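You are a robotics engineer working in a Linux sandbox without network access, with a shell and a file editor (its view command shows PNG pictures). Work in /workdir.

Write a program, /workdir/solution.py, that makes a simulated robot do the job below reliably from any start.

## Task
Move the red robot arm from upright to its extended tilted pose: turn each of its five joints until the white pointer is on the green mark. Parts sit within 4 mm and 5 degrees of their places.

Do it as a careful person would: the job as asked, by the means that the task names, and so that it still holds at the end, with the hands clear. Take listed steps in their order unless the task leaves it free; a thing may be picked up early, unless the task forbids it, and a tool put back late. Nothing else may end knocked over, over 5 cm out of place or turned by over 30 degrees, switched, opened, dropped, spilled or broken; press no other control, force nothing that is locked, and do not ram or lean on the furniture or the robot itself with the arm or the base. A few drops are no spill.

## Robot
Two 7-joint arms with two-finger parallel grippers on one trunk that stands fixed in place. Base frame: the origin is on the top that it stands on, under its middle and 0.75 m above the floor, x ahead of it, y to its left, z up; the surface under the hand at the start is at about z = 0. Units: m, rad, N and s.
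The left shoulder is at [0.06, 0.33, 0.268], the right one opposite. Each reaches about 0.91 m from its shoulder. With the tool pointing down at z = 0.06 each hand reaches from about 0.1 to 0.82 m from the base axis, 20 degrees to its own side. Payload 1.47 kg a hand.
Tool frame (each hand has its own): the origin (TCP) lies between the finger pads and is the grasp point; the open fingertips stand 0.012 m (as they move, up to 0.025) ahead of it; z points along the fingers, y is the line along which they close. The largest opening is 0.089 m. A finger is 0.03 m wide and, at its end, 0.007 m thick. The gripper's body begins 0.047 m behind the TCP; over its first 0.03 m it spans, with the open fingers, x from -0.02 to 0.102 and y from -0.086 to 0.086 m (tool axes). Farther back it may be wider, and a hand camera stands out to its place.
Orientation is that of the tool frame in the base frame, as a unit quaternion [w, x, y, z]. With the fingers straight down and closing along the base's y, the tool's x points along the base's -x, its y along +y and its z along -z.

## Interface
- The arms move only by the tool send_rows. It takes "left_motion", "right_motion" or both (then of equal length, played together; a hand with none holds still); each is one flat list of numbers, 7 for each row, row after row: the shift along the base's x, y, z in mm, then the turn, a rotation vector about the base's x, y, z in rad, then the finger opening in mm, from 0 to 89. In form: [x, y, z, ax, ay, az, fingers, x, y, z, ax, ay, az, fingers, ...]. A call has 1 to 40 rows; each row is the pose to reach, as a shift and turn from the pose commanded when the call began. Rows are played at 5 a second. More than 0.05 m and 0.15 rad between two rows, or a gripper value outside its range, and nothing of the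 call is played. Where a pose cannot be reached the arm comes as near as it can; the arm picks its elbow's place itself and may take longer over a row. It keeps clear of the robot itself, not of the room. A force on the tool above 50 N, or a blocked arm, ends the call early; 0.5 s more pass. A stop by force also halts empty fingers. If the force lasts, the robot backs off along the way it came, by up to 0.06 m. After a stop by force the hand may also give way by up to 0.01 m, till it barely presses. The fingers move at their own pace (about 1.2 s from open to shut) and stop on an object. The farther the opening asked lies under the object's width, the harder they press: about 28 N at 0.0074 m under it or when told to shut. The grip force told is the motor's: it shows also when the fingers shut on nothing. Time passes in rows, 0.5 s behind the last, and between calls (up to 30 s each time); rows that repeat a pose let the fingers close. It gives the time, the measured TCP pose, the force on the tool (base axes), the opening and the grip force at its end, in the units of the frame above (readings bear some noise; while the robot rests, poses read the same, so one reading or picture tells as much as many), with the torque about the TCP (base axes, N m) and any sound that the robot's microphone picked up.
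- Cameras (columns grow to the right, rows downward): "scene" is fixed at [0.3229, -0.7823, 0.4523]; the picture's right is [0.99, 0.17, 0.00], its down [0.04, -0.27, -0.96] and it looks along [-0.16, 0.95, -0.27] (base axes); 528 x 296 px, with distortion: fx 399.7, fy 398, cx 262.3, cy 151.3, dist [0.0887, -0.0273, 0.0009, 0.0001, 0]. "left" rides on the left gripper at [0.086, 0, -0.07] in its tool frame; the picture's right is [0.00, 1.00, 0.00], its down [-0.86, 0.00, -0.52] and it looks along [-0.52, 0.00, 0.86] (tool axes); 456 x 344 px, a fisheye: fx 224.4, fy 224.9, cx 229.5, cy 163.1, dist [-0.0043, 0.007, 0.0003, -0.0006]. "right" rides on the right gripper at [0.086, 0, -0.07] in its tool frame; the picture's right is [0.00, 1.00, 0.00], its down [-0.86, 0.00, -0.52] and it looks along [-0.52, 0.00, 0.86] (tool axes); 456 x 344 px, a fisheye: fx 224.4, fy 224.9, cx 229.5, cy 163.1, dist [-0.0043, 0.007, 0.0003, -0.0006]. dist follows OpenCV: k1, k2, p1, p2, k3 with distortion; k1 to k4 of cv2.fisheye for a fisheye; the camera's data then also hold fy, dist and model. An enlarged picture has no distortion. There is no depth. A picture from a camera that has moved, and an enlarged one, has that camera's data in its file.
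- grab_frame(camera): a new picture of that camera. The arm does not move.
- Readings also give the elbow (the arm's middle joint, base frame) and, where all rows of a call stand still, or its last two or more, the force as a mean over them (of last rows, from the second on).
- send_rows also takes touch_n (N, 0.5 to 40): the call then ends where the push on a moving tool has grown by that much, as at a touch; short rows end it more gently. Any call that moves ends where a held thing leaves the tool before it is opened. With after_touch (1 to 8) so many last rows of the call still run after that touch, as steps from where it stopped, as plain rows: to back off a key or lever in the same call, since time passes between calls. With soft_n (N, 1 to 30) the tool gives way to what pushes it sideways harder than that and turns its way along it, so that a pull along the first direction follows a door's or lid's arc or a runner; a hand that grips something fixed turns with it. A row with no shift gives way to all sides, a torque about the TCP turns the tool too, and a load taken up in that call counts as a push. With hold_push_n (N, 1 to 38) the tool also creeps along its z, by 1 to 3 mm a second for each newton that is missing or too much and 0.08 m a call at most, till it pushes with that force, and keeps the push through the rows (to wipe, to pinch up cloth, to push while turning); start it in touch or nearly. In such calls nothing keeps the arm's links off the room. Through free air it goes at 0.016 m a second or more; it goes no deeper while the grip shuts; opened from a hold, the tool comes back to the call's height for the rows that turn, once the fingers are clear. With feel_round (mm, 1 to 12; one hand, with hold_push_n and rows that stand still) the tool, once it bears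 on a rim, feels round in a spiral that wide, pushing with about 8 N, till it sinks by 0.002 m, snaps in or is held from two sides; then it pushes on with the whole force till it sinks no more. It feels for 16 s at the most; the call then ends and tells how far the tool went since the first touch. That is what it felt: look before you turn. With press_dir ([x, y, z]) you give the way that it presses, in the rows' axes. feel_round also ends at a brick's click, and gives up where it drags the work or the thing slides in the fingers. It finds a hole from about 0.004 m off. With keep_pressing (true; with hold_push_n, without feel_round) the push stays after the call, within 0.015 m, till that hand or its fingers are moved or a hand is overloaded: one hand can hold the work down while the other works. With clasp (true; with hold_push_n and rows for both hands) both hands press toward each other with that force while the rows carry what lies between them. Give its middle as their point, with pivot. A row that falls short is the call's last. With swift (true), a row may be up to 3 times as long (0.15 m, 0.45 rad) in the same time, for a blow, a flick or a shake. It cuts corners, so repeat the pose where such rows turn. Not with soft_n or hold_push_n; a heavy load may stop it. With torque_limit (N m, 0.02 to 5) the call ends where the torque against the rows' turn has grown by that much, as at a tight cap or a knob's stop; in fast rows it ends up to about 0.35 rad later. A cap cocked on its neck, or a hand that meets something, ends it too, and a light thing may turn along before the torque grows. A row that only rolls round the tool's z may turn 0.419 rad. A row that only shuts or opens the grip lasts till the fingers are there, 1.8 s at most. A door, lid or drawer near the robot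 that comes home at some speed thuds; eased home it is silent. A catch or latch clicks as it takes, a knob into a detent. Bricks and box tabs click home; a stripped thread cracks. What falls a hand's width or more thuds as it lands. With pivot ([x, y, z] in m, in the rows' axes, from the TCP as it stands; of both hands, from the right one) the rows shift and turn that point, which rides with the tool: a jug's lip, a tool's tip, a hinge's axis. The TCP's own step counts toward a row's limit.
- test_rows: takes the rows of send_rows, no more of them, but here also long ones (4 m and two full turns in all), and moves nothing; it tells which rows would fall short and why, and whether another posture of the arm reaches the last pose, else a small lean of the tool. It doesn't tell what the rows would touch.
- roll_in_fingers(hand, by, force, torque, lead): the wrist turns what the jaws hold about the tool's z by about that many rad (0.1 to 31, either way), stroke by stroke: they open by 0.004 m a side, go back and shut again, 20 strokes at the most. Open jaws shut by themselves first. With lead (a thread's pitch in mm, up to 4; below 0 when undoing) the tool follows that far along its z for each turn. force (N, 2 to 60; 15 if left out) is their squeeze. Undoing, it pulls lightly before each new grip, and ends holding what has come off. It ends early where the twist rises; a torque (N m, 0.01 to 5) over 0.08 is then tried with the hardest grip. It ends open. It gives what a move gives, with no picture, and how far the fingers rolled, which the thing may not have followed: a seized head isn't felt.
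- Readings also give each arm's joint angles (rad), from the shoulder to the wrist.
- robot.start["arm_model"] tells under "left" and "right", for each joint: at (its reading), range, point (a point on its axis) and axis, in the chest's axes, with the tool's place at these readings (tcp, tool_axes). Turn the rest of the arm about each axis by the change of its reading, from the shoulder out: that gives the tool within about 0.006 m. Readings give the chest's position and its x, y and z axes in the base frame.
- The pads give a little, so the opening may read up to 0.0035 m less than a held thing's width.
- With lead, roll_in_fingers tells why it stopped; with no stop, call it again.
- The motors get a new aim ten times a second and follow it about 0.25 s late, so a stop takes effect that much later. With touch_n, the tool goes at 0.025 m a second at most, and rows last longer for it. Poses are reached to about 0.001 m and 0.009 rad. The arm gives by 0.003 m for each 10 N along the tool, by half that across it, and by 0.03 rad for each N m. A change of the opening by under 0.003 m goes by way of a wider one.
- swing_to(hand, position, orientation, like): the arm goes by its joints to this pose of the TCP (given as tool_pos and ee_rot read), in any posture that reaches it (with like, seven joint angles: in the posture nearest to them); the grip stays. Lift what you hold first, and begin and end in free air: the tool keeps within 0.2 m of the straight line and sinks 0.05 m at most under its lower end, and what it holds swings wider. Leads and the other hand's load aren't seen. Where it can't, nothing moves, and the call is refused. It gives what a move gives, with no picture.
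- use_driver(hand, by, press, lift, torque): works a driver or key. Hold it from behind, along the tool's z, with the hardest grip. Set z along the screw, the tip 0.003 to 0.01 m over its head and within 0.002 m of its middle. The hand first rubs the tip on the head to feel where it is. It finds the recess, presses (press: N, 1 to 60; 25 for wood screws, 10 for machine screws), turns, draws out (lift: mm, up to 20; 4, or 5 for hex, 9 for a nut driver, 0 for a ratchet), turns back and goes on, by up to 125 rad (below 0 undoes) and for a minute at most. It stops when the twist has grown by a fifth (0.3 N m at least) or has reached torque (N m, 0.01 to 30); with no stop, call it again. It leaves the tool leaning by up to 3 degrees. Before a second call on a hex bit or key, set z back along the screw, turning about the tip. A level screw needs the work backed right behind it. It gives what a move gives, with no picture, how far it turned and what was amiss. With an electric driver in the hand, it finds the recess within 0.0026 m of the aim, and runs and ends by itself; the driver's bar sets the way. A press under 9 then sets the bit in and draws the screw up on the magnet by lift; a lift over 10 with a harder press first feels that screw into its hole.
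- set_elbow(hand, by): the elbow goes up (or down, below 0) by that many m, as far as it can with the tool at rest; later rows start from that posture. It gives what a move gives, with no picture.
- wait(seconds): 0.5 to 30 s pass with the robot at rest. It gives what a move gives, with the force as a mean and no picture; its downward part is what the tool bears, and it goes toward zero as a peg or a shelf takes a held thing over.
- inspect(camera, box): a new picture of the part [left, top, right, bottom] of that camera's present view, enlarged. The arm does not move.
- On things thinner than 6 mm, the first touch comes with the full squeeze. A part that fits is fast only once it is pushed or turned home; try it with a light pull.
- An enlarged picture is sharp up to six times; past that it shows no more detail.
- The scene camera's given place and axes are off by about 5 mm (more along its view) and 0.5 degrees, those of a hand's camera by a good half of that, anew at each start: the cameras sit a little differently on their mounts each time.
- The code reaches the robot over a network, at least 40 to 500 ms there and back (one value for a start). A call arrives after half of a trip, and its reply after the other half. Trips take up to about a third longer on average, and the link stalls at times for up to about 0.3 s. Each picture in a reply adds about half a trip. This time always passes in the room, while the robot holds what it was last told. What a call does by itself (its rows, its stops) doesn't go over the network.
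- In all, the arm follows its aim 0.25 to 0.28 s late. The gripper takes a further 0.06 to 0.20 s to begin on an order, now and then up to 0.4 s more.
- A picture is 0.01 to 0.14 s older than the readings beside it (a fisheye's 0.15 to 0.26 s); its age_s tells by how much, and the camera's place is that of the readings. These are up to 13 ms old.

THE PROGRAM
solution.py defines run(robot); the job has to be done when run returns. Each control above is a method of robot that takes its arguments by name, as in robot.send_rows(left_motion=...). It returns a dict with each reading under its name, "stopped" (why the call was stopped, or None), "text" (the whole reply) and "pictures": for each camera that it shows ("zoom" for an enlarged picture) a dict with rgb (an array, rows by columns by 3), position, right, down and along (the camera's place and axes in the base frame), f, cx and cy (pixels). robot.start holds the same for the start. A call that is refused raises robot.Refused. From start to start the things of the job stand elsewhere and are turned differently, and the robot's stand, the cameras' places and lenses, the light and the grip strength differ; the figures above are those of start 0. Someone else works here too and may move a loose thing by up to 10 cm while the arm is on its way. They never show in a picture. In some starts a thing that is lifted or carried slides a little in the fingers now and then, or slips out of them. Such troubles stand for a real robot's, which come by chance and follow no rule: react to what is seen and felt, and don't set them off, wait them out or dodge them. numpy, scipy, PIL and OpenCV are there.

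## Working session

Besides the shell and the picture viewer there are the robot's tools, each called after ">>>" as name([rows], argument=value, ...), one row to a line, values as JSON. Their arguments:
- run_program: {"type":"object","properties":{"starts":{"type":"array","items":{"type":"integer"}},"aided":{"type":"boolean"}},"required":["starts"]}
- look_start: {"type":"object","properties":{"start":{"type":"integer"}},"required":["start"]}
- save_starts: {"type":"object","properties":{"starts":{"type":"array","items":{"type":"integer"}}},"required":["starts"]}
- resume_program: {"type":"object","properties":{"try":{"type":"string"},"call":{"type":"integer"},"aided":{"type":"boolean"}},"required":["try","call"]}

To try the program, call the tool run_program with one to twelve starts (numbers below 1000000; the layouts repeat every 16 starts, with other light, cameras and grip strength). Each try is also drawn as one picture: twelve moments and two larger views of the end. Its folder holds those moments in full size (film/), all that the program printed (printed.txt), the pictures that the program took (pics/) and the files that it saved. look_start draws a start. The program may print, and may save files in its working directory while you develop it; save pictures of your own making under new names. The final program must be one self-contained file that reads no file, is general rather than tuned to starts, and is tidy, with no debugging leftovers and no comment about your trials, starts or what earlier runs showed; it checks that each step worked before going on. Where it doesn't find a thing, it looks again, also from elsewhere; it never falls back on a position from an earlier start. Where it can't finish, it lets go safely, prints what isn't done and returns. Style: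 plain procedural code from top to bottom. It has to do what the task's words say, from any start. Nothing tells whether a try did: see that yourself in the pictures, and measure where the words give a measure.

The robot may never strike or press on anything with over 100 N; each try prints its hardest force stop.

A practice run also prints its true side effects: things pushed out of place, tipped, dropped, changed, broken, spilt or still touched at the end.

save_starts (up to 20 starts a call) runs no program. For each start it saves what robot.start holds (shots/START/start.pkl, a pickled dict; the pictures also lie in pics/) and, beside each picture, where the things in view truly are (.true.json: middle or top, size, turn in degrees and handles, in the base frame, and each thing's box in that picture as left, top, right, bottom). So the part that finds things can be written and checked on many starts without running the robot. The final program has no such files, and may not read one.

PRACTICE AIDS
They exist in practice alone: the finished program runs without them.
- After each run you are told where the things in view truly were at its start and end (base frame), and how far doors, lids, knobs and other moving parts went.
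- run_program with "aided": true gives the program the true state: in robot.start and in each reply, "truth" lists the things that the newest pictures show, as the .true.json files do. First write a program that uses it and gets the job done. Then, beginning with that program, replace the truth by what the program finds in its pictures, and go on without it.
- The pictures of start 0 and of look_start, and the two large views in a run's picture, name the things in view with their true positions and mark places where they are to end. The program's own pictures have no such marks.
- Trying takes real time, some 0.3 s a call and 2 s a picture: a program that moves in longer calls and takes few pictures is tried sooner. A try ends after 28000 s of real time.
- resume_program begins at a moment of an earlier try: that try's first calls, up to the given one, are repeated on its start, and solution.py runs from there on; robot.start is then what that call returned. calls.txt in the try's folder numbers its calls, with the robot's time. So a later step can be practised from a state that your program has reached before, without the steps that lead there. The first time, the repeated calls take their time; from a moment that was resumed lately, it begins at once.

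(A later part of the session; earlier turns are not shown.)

View /workdir/w/all_scene.png

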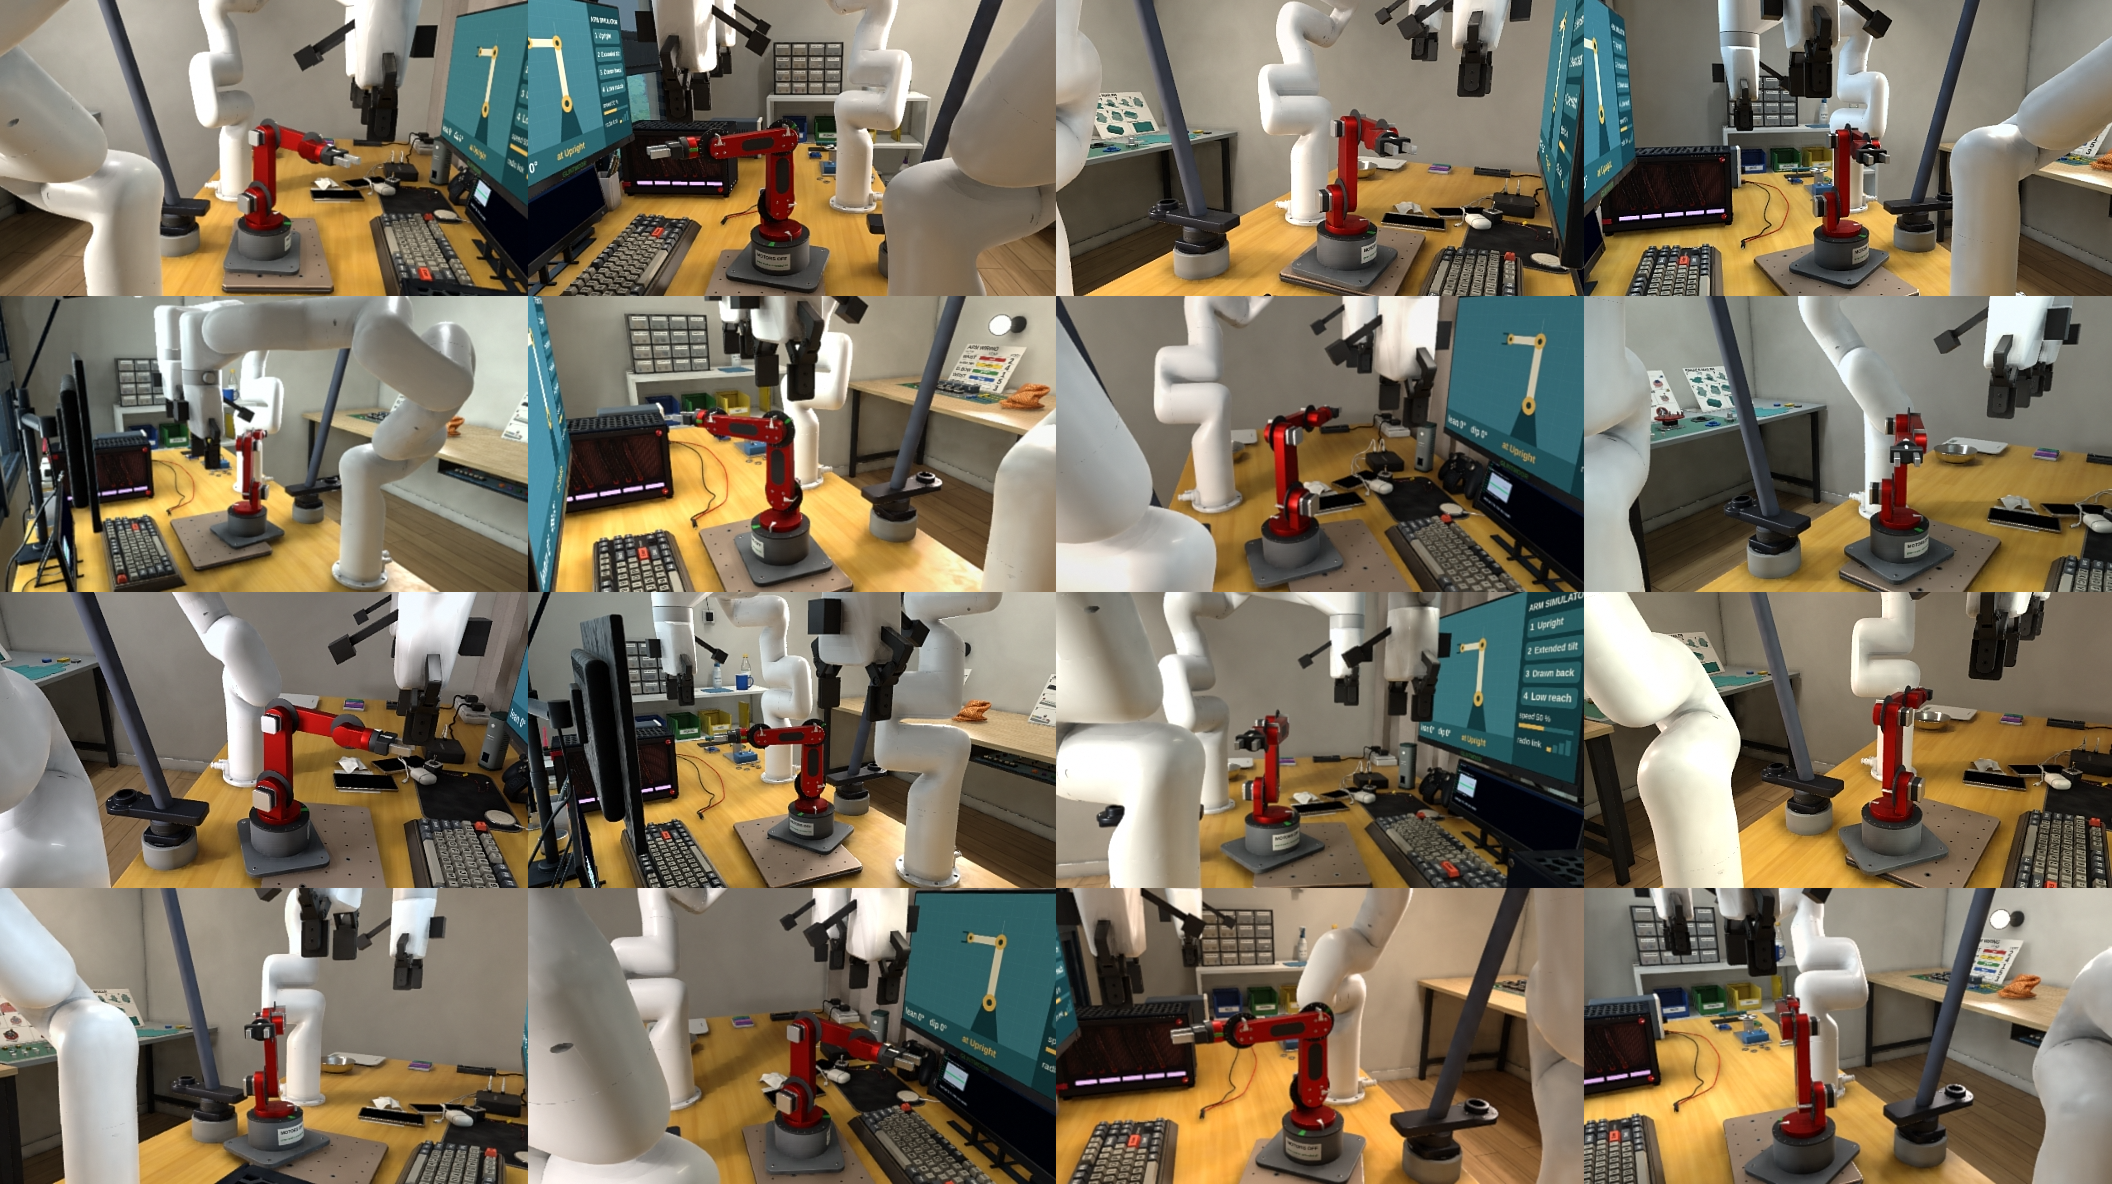

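```bash
cd /workdir; cat > w/tab.py <<'E'
import json,pickle,numpy as np
for i in range(16):
    T={}
    for c in ['scene','left','right']:
        for t in json.load(open(f'shots/{i}/pics/000_{c}.true.json'))['things']: T[t['name']]=t
    s=pickle.load(open(f'shots/{i}/start.pkl','rb'))
    print('---',i,'L',s['left_tool_pos'],'R',s['right_tool_pos'],'chest',s['chest position'], 'cam',s['pictures']['scene']['position'])
    r=T['robot arm']; print('  base',r['centre'],r['size'],r['yaw'],r['foot_top_z'])
    for n in ['arm turret','upper arm','forearm','wrist','gripper','monitor']:
        if n in T:
            t=T[n]; print('  ',n,t['pivot'],t['axis'],t['now'],t['shut_open'],t['handles'])
    print('  others',[ (n) for n in T if n not in ['arm turret','upper arm','forearm','wrist','gripper','robot arm','monitor'] and 'key' not in n])
E
python w/tab.py
```

```text
--- 0 L [0.3856, 0.0695, 0.3355] R [0.385, -0.2563, 0.3494] chest [-0.0, -0.0001, 0.2678] cam [ 0.3229 -0.7823  0.4523]
  base [0.203, -0.025, 0.051] [0.17, 0.15, 0.07] 93.0 [0.016, 0.086]
   arm turret [0.203, -0.025, 0.086] [0.0, 0.0, 1.0] 45.0 [-100.0, 100.0] [[0.18, -0.051, 0.141]]
   upper arm [0.203, -0.025, 0.141] [-0.67, -0.74, 0.0] -0.0 [-70.0, 25.0] [[0.203, -0.025, 0.206]]
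   forearm [0.203, -0.025, 0.271] [-0.67, -0.74, 0.0] -0.4 [-30.0, 80.0] [[0.263, -0.048, 0.271]]
   wrist [0.292, -0.106, 0.27] [-0.67, -0.74, 0.0] -0.1 [-90.0, 60.0] [[0.311, -0.122, 0.27]]
   gripper [0.325, -0.135, 0.27] [-0.74, 0.67, 0.01] -0.0 [-30.0, 150.0] [[0.339, -0.148, 0.27]]
   monitor [0.68, 0.026, 0.354] [0.0, 0.0, 1.0] 0.0 [-12.0, 12.0] [[0.612, 0.285, 0.321]]
  others ['upper door latch', 'monitor power button', 'computer side door']
--- 1 L [0.3472, 0.181, 0.347] R [0.3701, -0.1284, 0.3786] chest [0.0, -0.0001, 0.268] cam [0.2057 0.7122 0.4216]
  base [0.24, 0.019, 0.051] [0.17, 0.15, 0.07] 165.0 [0.016, 0.086]
   arm turret [0.24, 0.019, 0.086] [0.0, 0.0, 1.0] 45.0 [-100.0, 100.0] [[0.258, -0.011, 0.141]]
   upper arm [0.24, 0.019, 0.141] [0.51, -0.86, 0.0] -0.0 [-70.0, 25.0] [[0.24, 0.019, 0.206]]
   forearm [0.24, 0.019, 0.271] [0.51, -0.86, 0.0] -0.4 [-30.0, 80.0] [[0.28, 0.069, 0.271]]
   wrist [0.343, 0.08, 0.27] [0.51, -0.86, 0.0] -0.1 [-90.0, 60.0] [[0.365, 0.092, 0.27]]
   gripper [0.381, 0.102, 0.27] [-0.86, -0.51, 0.01] -0.0 [-30.0, 150.0] [[0.398, 0.112, 0.27]]
   monitor [0.68, 0.026, 0.354] [0.0, 0.0, 1.0] 0.0 [-12.0, 12.0] [[0.612, 0.285, 0.321]]
  others ['upper door latch']
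--- 2 L [0.3352, 0.3192, 0.4056] R [0.4611, 0.0394, 0.3468] chest [-0.0, 0.0001, 0.268] cam [ 0.5062 -0.5415  0.3575]
  base [0.253, 0.104, 0.051] [0.17, 0.15, 0.07] 86.0 [0.016, 0.086]
   upper arm [0.253, 0.104, 0.141] [-0.76, -0.65, 0.0] -0.0 [-70.0, 25.0] [[0.253, 0.104, 0.206]]
   forearm [0.253, 0.104, 0.271] [-0.76, -0.65, 0.0] -0.4 [-30.0, 80.0] [[0.309, 0.074, 0.271]]
   wrist [0.331, 0.013, 0.27] [-0.76, -0.65, 0.0] -0.1 [-90.0, 60.0] [[0.347, -0.006, 0.27]]
   gripper [0.359, -0.02, 0.27] [-0.65, 0.76, 0.01] -0.0 [-30.0, 150.0] [[0.372, -0.034, 0.27]]
   monitor [0.63, 0.076, 0.354] [0.0, 0.0, 1.0] 0.0 [-12.0, 12.0] [[0.562, 0.336, 0.321]]
  others ['monitor power button', 'small screen']
--- 3 L [0.3318, 0.3227, 0.3707] R [0.3903, -0.0318, 0.2989] chest [-0.0001, -0.0001, 0.268] cam [0.4506 0.8268 0.3666]
  base [0.213, 0.09, 0.051] [0.17, 0.15, 0.07] -138.0 [0.016, 0.086]
   arm turret [0.213, 0.09, 0.086] [0.0, 0.0, 1.0] 45.0 [-100.0, 100.0] [[0.248, 0.087, 0.141]]
   upper arm [0.213, 0.09, 0.141] [1.0, -0.06, 0.0] -0.0 [-70.0, 25.0] [[0.213, 0.09, 0.206]]
   forearm [0.213, 0.09, 0.271] [1.0, -0.06, 0.0] -0.4 [-30.0, 80.0] [[0.194, 0.151, 0.271]]
   wrist [0.22, 0.209, 0.27] [1.0, -0.06, 0.0] -0.1 [-90.0, 60.0] [[0.222, 0.234, 0.27]]
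   gripper [0.223, 0.253, 0.27] [-0.06, -1.0, 0.01] -0.0 [-30.0, 150.0] [[0.224, 0.272, 0.27]]
   monitor [0.68, 0.126, 0.354] [0.0, 0.0, 1.0] 0.0 [-12.0, 12.0] [[0.612, 0.385, 0.321]]
  others ['monitor power button', 'upper door latch']
--- 4 L [0.3983, 0.2355, 0.3056] R [0.3837, -0.0776, 0.3413] chest [0.0, -0.0001, 0.268] cam [0.6257 1.0008 0.517 ]
  base [0.227, 0.045, 0.05] [0.17, 0.15, 0.07] 10.0 [0.012, 0.087]
   arm turret [0.226, 0.046, 0.085] [-0.03, 0.0, 1.0] 45.7 [-100.0, 100.0] [[0.196, 0.065, 0.139]]
   upper arm [0.225, 0.046, 0.14] [-0.82, 0.57, -0.02] -0.8 [-70.0, 25.0] [[0.222, 0.045, 0.205]]
   forearm [0.22, 0.044, 0.27] [-0.82, 0.57, -0.02] -0.4 [-30.0, 80.0] [[0.205, -0.018, 0.268]]
   wrist [0.152, -0.055, 0.265] [-0.82, 0.57, -0.02] -0.2 [-90.0, 60.0] [[0.138, -0.075, 0.264]]
   gripper [0.127, -0.09, 0.264] [0.57, 0.82, 0.04] -0.0 [-30.0, 150.0] [[0.116, -0.106, 0.263]]
   monitor [0.68, 0.026, 0.354] [0.0, 0.0, 1.0] 0.0 [-12.0, 12.0] [[0.612, 0.285, 0.321]]
  others ['monitor power button']
--- 5 L [0.3464, 0.1827, 0.3816] R [0.3039, -0.1015, 0.3964] chest [-0.0002, -0.0, 0.268] cam [0.5415 0.6166 0.456 ]
  base [0.272, 0.004, 0.051] [0.17, 0.15, 0.07] 86.0 [0.016, 0.086]
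   arm turret [0.272, 0.004, 0.086] [0.0, 0.0, 1.0] 45.0 [-100.0, 100.0] [[0.245, -0.019, 0.141]]
   upper arm [0.272, 0.004, 0.141] [-0.76, -0.66, 0.0] -0.0 [-70.0, 25.0] [[0.272, 0.004, 0.206]]
   forearm [0.272, 0.004, 0.271] [-0.76, -0.66, 0.0] -0.4 [-30.0, 80.0] [[0.329, -0.026, 0.271]]
   wrist [0.35, -0.086, 0.27] [-0.76, -0.66, 0.0] -0.1 [-90.0, 60.0] [[0.367, -0.105, 0.27]]
   gripper [0.379, -0.119, 0.27] [-0.66, 0.76, 0.01] -0.0 [-30.0, 150.0] [[0.392, -0.134, 0.27]]
   monitor [0.68, 0.026, 0.354] [0.0, 0.0, 1.0] 0.0 [-12.0, 12.0] [[0.612, 0.286, 0.321]]
  others ['upper door latch']
--- 6 L [0.4055, 0.2235, 0.3623] R [0.3679, -0.1341, 0.3456] chest [0.0001, 0.0, 0.2682] cam [ 0.1563 -0.6659  0.4791]
  base [0.221, 0.024, 0.05] [0.17, 0.15, 0.07] -171.0 [0.012, 0.087]
   arm turret [0.22, 0.024, 0.085] [-0.03, 0.0, 1.0] 44.4 [-100.0, 100.0] [[0.247, 0.002, 0.14]]
   upper arm [0.219, 0.023, 0.14] [0.8, -0.6, 0.02] -0.6 [-70.0, 25.0] [[0.217, 0.024, 0.205]]
   forearm [0.216, 0.024, 0.269] [0.8, -0.6, 0.02] -0.4 [-30.0, 80.0] [[0.234, 0.086, 0.269]]
   wrist [0.288, 0.12, 0.269] [0.8, -0.6, 0.02] -0.2 [-90.0, 60.0] [[0.303, 0.14, 0.269]]
   gripper [0.314, 0.155, 0.269] [-0.6, -0.8, 0.0] 0.0 [-30.0, 150.0] [[0.326, 0.171, 0.269]]
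   monitor [0.68, -0.074, 0.354] [0.0, 0.0, 1.0] 0.0 [-12.0, 12.0] [[0.612, 0.185, 0.321]]
  others []
--- 7 L [0.3701, 0.3855, 0.3233] R [0.3841, 0.0754, 0.3341] chest [-0.0, -0.0002, 0.268] cam [ 0.5005 -0.4999  0.418 ]
  base [0.195, 0.138, 0.051] [0.17, 0.15, 0.07] 73.0 [0.016, 0.086]
   arm turret [0.195, 0.138, 0.086] [0.0, 0.0, 1.0] 45.0 [-100.0, 100.0] [[0.164, 0.121, 0.141]]
   upper arm [0.195, 0.138, 0.141] [-0.88, -0.47, 0.0] -0.0 [-70.0, 25.0] [[0.195, 0.138, 0.206]]
   forearm [0.195, 0.138, 0.271] [-0.88, -0.47, 0.0] -0.4 [-30.0, 80.0] [[0.244, 0.095, 0.271]]
   wrist [0.251, 0.032, 0.27] [-0.88, -0.47, 0.0] -0.1 [-90.0, 60.0] [[0.263, 0.01, 0.27]]
   gripper [0.271, -0.007, 0.27] [-0.47, 0.88, 0.01] -0.0 [-30.0, 150.0] [[0.281, -0.024, 0.27]]
   monitor [0.68, 0.126, 0.354] [0.0, 0.0, 1.0] 0.0 [-12.0, 12.0] [[0.612, 0.386, 0.321]]
  others ['monitor power button']
--- 8 L [0.4022, 0.3623, 0.3217] R [0.3845, -0.0748, 0.3315] chest [-0.0001, 0.0, 0.268] cam [ 0.3111 -0.5659  0.5033]
  base [0.2, 0.053, 0.05] [0.17, 0.15, 0.07] 113.0 [0.011, 0.089]
   arm turret [0.198, 0.053, 0.085] [-0.04, 0.0, 1.0] 45.2 [-100.0, 100.0] [[0.183, 0.02, 0.139]]
   upper arm [0.196, 0.053, 0.14] [-0.36, -0.93, -0.02] -0.9 [-70.0, 25.0] [[0.194, 0.052, 0.205]]
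   forearm [0.192, 0.051, 0.27] [-0.36, -0.93, -0.02] -0.4 [-30.0, 80.0] [[0.257, 0.051, 0.271]]
   wrist [0.304, 0.008, 0.271] [-0.36, -0.93, -0.02] -0.2 [-90.0, 60.0] [[0.327, -0.001, 0.272]]
   gripper [0.345, -0.008, 0.272] [-0.93, 0.36, -0.01] -0.0 [-30.0, 150.0] [[0.363, -0.015, 0.272]]
   monitor [0.68, 0.026, 0.354] [0.0, 0.0, 1.0] 0.0 [-12.0, 12.0] [[0.612, 0.285, 0.321]]
  others ['monitor power button']
--- 9 L [0.3729, 0.4582, 0.4014] R [0.4625, -0.0117, 0.3572] chest [0.0, 0.0002, 0.2683] cam [0.6743 0.8421 0.4798]
  base [0.198, 0.097, 0.051] [0.17, 0.15, 0.07] 117.0 [0.016, 0.086]
   upper arm [0.198, 0.097, 0.141] [-0.31, -0.95, 0.0] -0.0 [-70.0, 25.0] [[0.198, 0.097, 0.206]]
   forearm [0.198, 0.097, 0.271] [-0.31, -0.95, 0.0] -0.4 [-30.0, 80.0] [[0.262, 0.1, 0.271]]
   wrist [0.312, 0.06, 0.27] [-0.31, -0.95, 0.0] -0.1 [-90.0, 60.0] [[0.336, 0.052, 0.27]]
   gripper [0.353, 0.046, 0.27] [-0.95, 0.31, 0.01] -0.0 [-30.0, 150.0] [[0.372, 0.04, 0.27]]
   monitor [0.68, 0.076, 0.354] [0.0, 0.0, 1.0] 0.0 [-12.0, 12.0] [[0.612, 0.336, 0.321]]
  others []
--- 10 L [0.3833, 0.0803, 0.3193] R [0.4162, -0.2021, 0.3153] chest [0.0001, 0.0, 0.2682] cam [ 0.1674 -0.8005  0.3641]
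  base [0.211, -0.02, 0.051] [0.17, 0.15, 0.07] 32.0 [0.016, 0.086]
   arm turret [0.211, -0.02, 0.086] [0.0, 0.0, 1.0] 45.0 [-100.0, 100.0] [[0.177, -0.012, 0.141]]
   upper arm [0.211, -0.02, 0.141] [-0.97, 0.22, 0.0] -0.0 [-70.0, 25.0] [[0.211, -0.02, 0.206]]
   forearm [0.211, -0.02, 0.271] [-0.97, 0.22, 0.0] -0.4 [-30.0, 80.0] [[0.22, -0.084, 0.271]]
   wrist [0.184, -0.137, 0.27] [-0.97, 0.22, 0.0] -0.1 [-90.0, 60.0] [[0.179, -0.162, 0.27]]
   gripper [0.175, -0.18, 0.27] [0.22, 0.97, 0.01] -0.0 [-30.0, 150.0] [[0.17, -0.199, 0.27]]
   monitor [0.68, -0.074, 0.354] [0.0, 0.0, 1.0] 0.0 [-12.0, 12.0] [[0.612, 0.185, 0.321]]
  others ['monitor power button', 'upper door latch']
--- 11 L [0.3623, 0.148, 0.4027] R [0.3619, -0.1495, 0.3882] chest [0.0, -0.0002, 0.2679] cam [ 0.4417 -0.6396  0.4552]
  base [0.193, -0.012, 0.05] [0.17, 0.15, 0.07] -131.0 [0.014, 0.086]
   arm turret [0.193, -0.012, 0.085] [-0.01, -0.01, 1.0] 45.0 [-100.0, 100.0] [[0.227, -0.01, 0.141]]
   upper arm [0.192, -0.013, 0.14] [1.0, 0.07, 0.01] -0.2 [-70.0, 25.0] [[0.192, -0.013, 0.205]]
   forearm [0.191, -0.013, 0.27] [1.0, 0.07, 0.01] -0.2 [-30.0, 80.0] [[0.164, 0.045, 0.27]]
   wrist [0.182, 0.106, 0.27] [1.0, 0.07, 0.01] -0.1 [-90.0, 60.0] [[0.18, 0.131, 0.27]]
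   gripper [0.179, 0.15, 0.27] [0.07, -1.0, 0.0] 0.0 [-30.0, 150.0] [[0.178, 0.169, 0.27]]
   monitor [0.63, 0.076, 0.354] [0.0, 0.0, 1.0] 0.0 [-12.0, 12.0] [[0.562, 0.335, 0.321]]
  others ['upper door latch', 'computer side door']
--- 12 L [0.3631, 0.1469, 0.3369] R [0.3387, -0.1967, 0.3843] chest [-0.0, -0.0001, 0.2682] cam [ 0.5297 -0.6712  0.3498]
  base [0.161, -0.013, 0.05] [0.17, 0.15, 0.07] 71.0 [0.008, 0.092]
   upper arm [0.155, -0.013, 0.14] [-0.9, -0.43, -0.06] -0.5 [-70.0, 25.0] [[0.151, -0.014, 0.204]]
   forearm [0.146, -0.014, 0.269] [-0.9, -0.43, -0.06] -0.3 [-30.0, 80.0] [[0.193, -0.059, 0.271]]
   wrist [0.198, -0.123, 0.271] [-0.9, -0.43, -0.06] -0.2 [-90.0, 60.0] [[0.209, -0.145, 0.271]]
   gripper [0.217, -0.162, 0.271] [-0.43, 0.9, -0.01] -0.0 [-30.0, 150.0] [[0.226, -0.179, 0.271]]
   monitor [0.63, -0.024, 0.354] [0.0, 0.0, 1.0] 0.0 [-12.0, 12.0] [[0.562, 0.235, 0.321]]
  others ['monitor power button', 'upper door latch']
--- 13 L [0.4188, 0.1973, 0.364] R [0.3806, -0.0915, 0.371] chest [0.0, -0.0001, 0.2679] cam [ 0.1016 -0.6463  0.515 ]
  base [0.307, 0.021, 0.051] [0.17, 0.15, 0.07] 77.0 [0.016, 0.086]
   arm turret [0.307, 0.021, 0.086] [0.0, 0.0, 1.0] 45.0 [-100.0, 100.0] [[0.277, 0.002, 0.141]]
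   upper arm [0.307, 0.021, 0.141] [-0.84, -0.54, 0.0] -0.0 [-70.0, 25.0] [[0.307, 0.021, 0.206]]
   forearm [0.307, 0.021, 0.271] [-0.84, -0.54, 0.0] -0.4 [-30.0, 80.0] [[0.358, -0.017, 0.271]]
   wrist [0.371, -0.08, 0.27] [-0.84, -0.54, 0.0] -0.1 [-90.0, 60.0] [[0.384, -0.101, 0.27]]
   gripper [0.394, -0.117, 0.27] [-0.54, 0.84, 0.01] -0.0 [-30.0, 150.0] [[0.405, -0.133, 0.27]]
   monitor [0.68, -0.074, 0.354] [0.0, 0.0, 1.0] 0.0 [-12.0, 12.0] [[0.612, 0.185, 0.321]]
  others []
--- 14 L [0.4624, -0.0242, 0.3417] R [0.3886, -0.4478, 0.3352] chest [-0.0, 0.0002, 0.2681] cam [0.3627 0.5435 0.446 ]
  base [0.197, -0.076, 0.051] [0.17, 0.15, 0.07] 143.0 [0.016, 0.086]
   upper arm [0.197, -0.076, 0.141] [0.14, -0.99, 0.0] -0.0 [-70.0, 25.0] [[0.197, -0.076, 0.206]]
   forearm [0.197, -0.076, 0.271] [0.14, -0.99, 0.0] -0.4 [-30.0, 80.0] [[0.254, -0.045, 0.271]]
   wrist [0.316, -0.06, 0.27] [0.14, -0.99, 0.0] -0.1 [-90.0, 60.0] [[0.341, -0.056, 0.27]]
   gripper [0.359, -0.054, 0.27] [-0.99, -0.14, 0.01] -0.0 [-30.0, 150.0] [[0.379, -0.051, 0.27]]
   monitor [0.68, -0.074, 0.354] [0.0, 0.0, 1.0] 0.0 [-12.0, 12.0] [[0.612, 0.185, 0.321]]
  others ['upper door latch', 'computer side door', 'lower door latch', 'computer']
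--- 15 L [0.3179, 0.0379, 0.3948] R [0.3588, -0.2918, 0.385] chest [-0.0002, -0.0001, 0.268] cam [0.4588 0.5269 0.4599]
  base [0.217, -0.058, 0.051] [0.17, 0.15, 0.07] 30.0 [0.016, 0.086]
   arm turret [0.217, -0.058, 0.086] [0.0, 0.0, 1.0] 45.0 [-100.0, 100.0] [[0.183, -0.049, 0.141]]
   upper arm [0.217, -0.058, 0.141] [-0.97, 0.25, 0.0] -0.0 [-70.0, 25.0] [[0.217, -0.058, 0.206]]
   forearm [0.217, -0.058, 0.271] [-0.97, 0.25, 0.0] -0.4 [-30.0, 80.0] [[0.224, -0.121, 0.271]]
   wrist [0.186, -0.174, 0.27] [-0.97, 0.25, 0.0] -0.1 [-90.0, 60.0] [[0.18, -0.198, 0.27]]
   gripper [0.175, -0.216, 0.27] [0.25, 0.97, 0.01] -0.0 [-30.0, 150.0] [[0.17, -0.235, 0.27]]
   monitor [0.68, -0.174, 0.354] [0.0, 0.0, 1.0] 0.0 [-12.0, 12.0] [[0.612, 0.085, 0.321]]
  others ['upper door latch']
```

View /workdir/w/all_right.png

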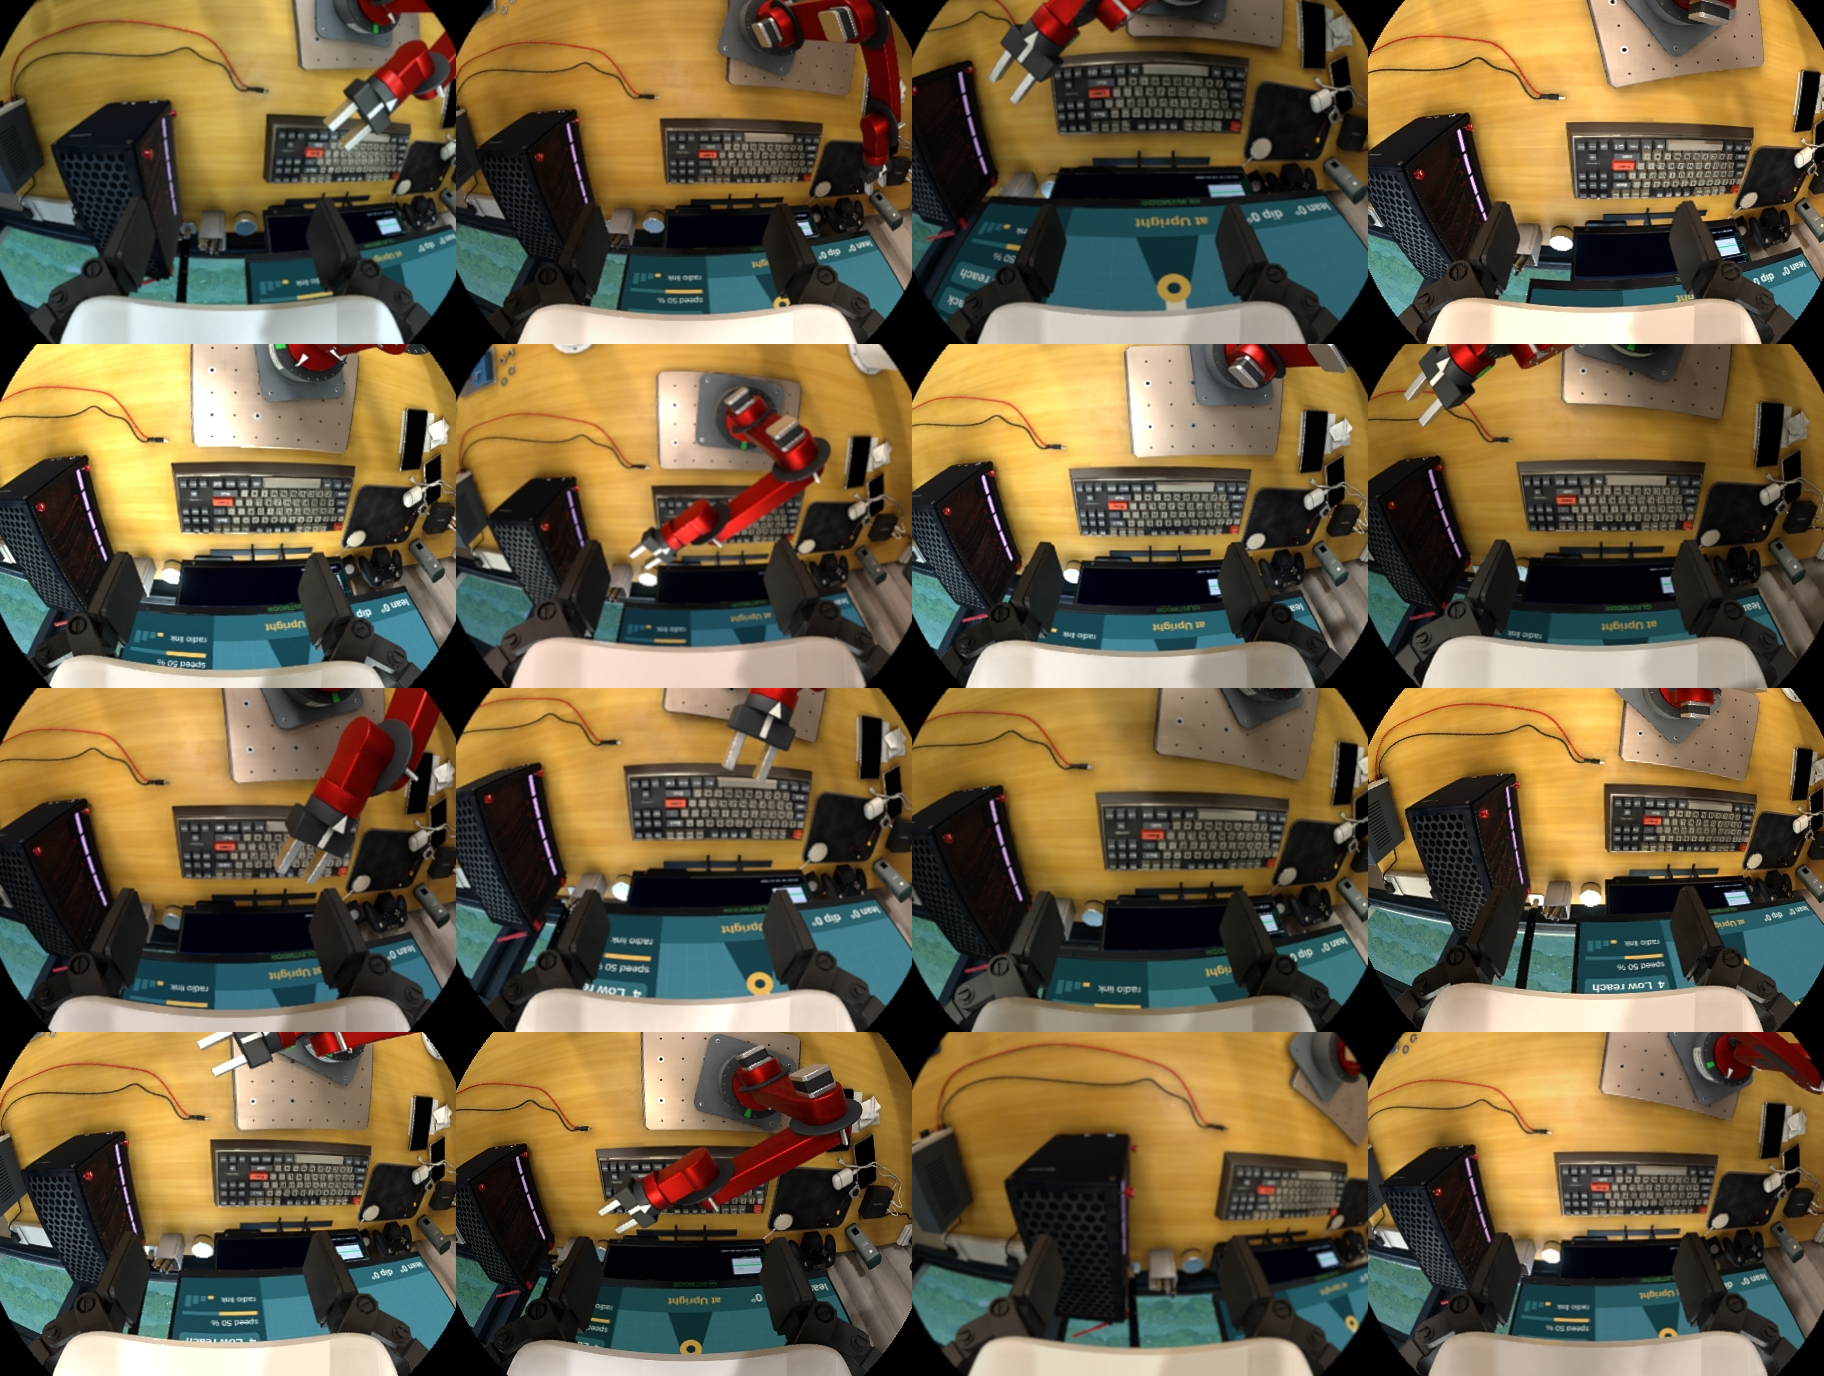

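```bash
cd /workdir; cat > solution.py <<'E'
import os, sys, numpy as np
def run(robot):
    print(os.getcwd(), os.listdir('.'), os.path.exists('/workdir/w'), sys.version, os.cpu_count())
    print(robot.start.keys())
    T={t['name']:t for t in robot.start['truth']} if isinstance(robot.start['truth'],list) else None
    print(robot.start['truth'] if T is None else T['robot arm'])
    p=robot.start['pictures']['scene']
    def proj(X):
        d=np.array(X)-p['position']; z=d@p['along']
        return p['cx']+p['f']*(d@p['right'])/z, p['cy']+p['f']*(d@p['down'])/z
    for X in [T['robot arm']['centre'],T['upper arm']['pivot'],T['forearm']['pivot'],T['gripper']['pivot']]:
        u,v=proj(X)
        r=robot.inspect(camera='scene',box=[int(u-44),int(v-33),int(u+44),int(v+33)])
        print(r['text'],{k:(v if k!='rgb' else v.shape) for k,v in r['pictures']['zoom'].items()})
E
```

```text
(no output)
```

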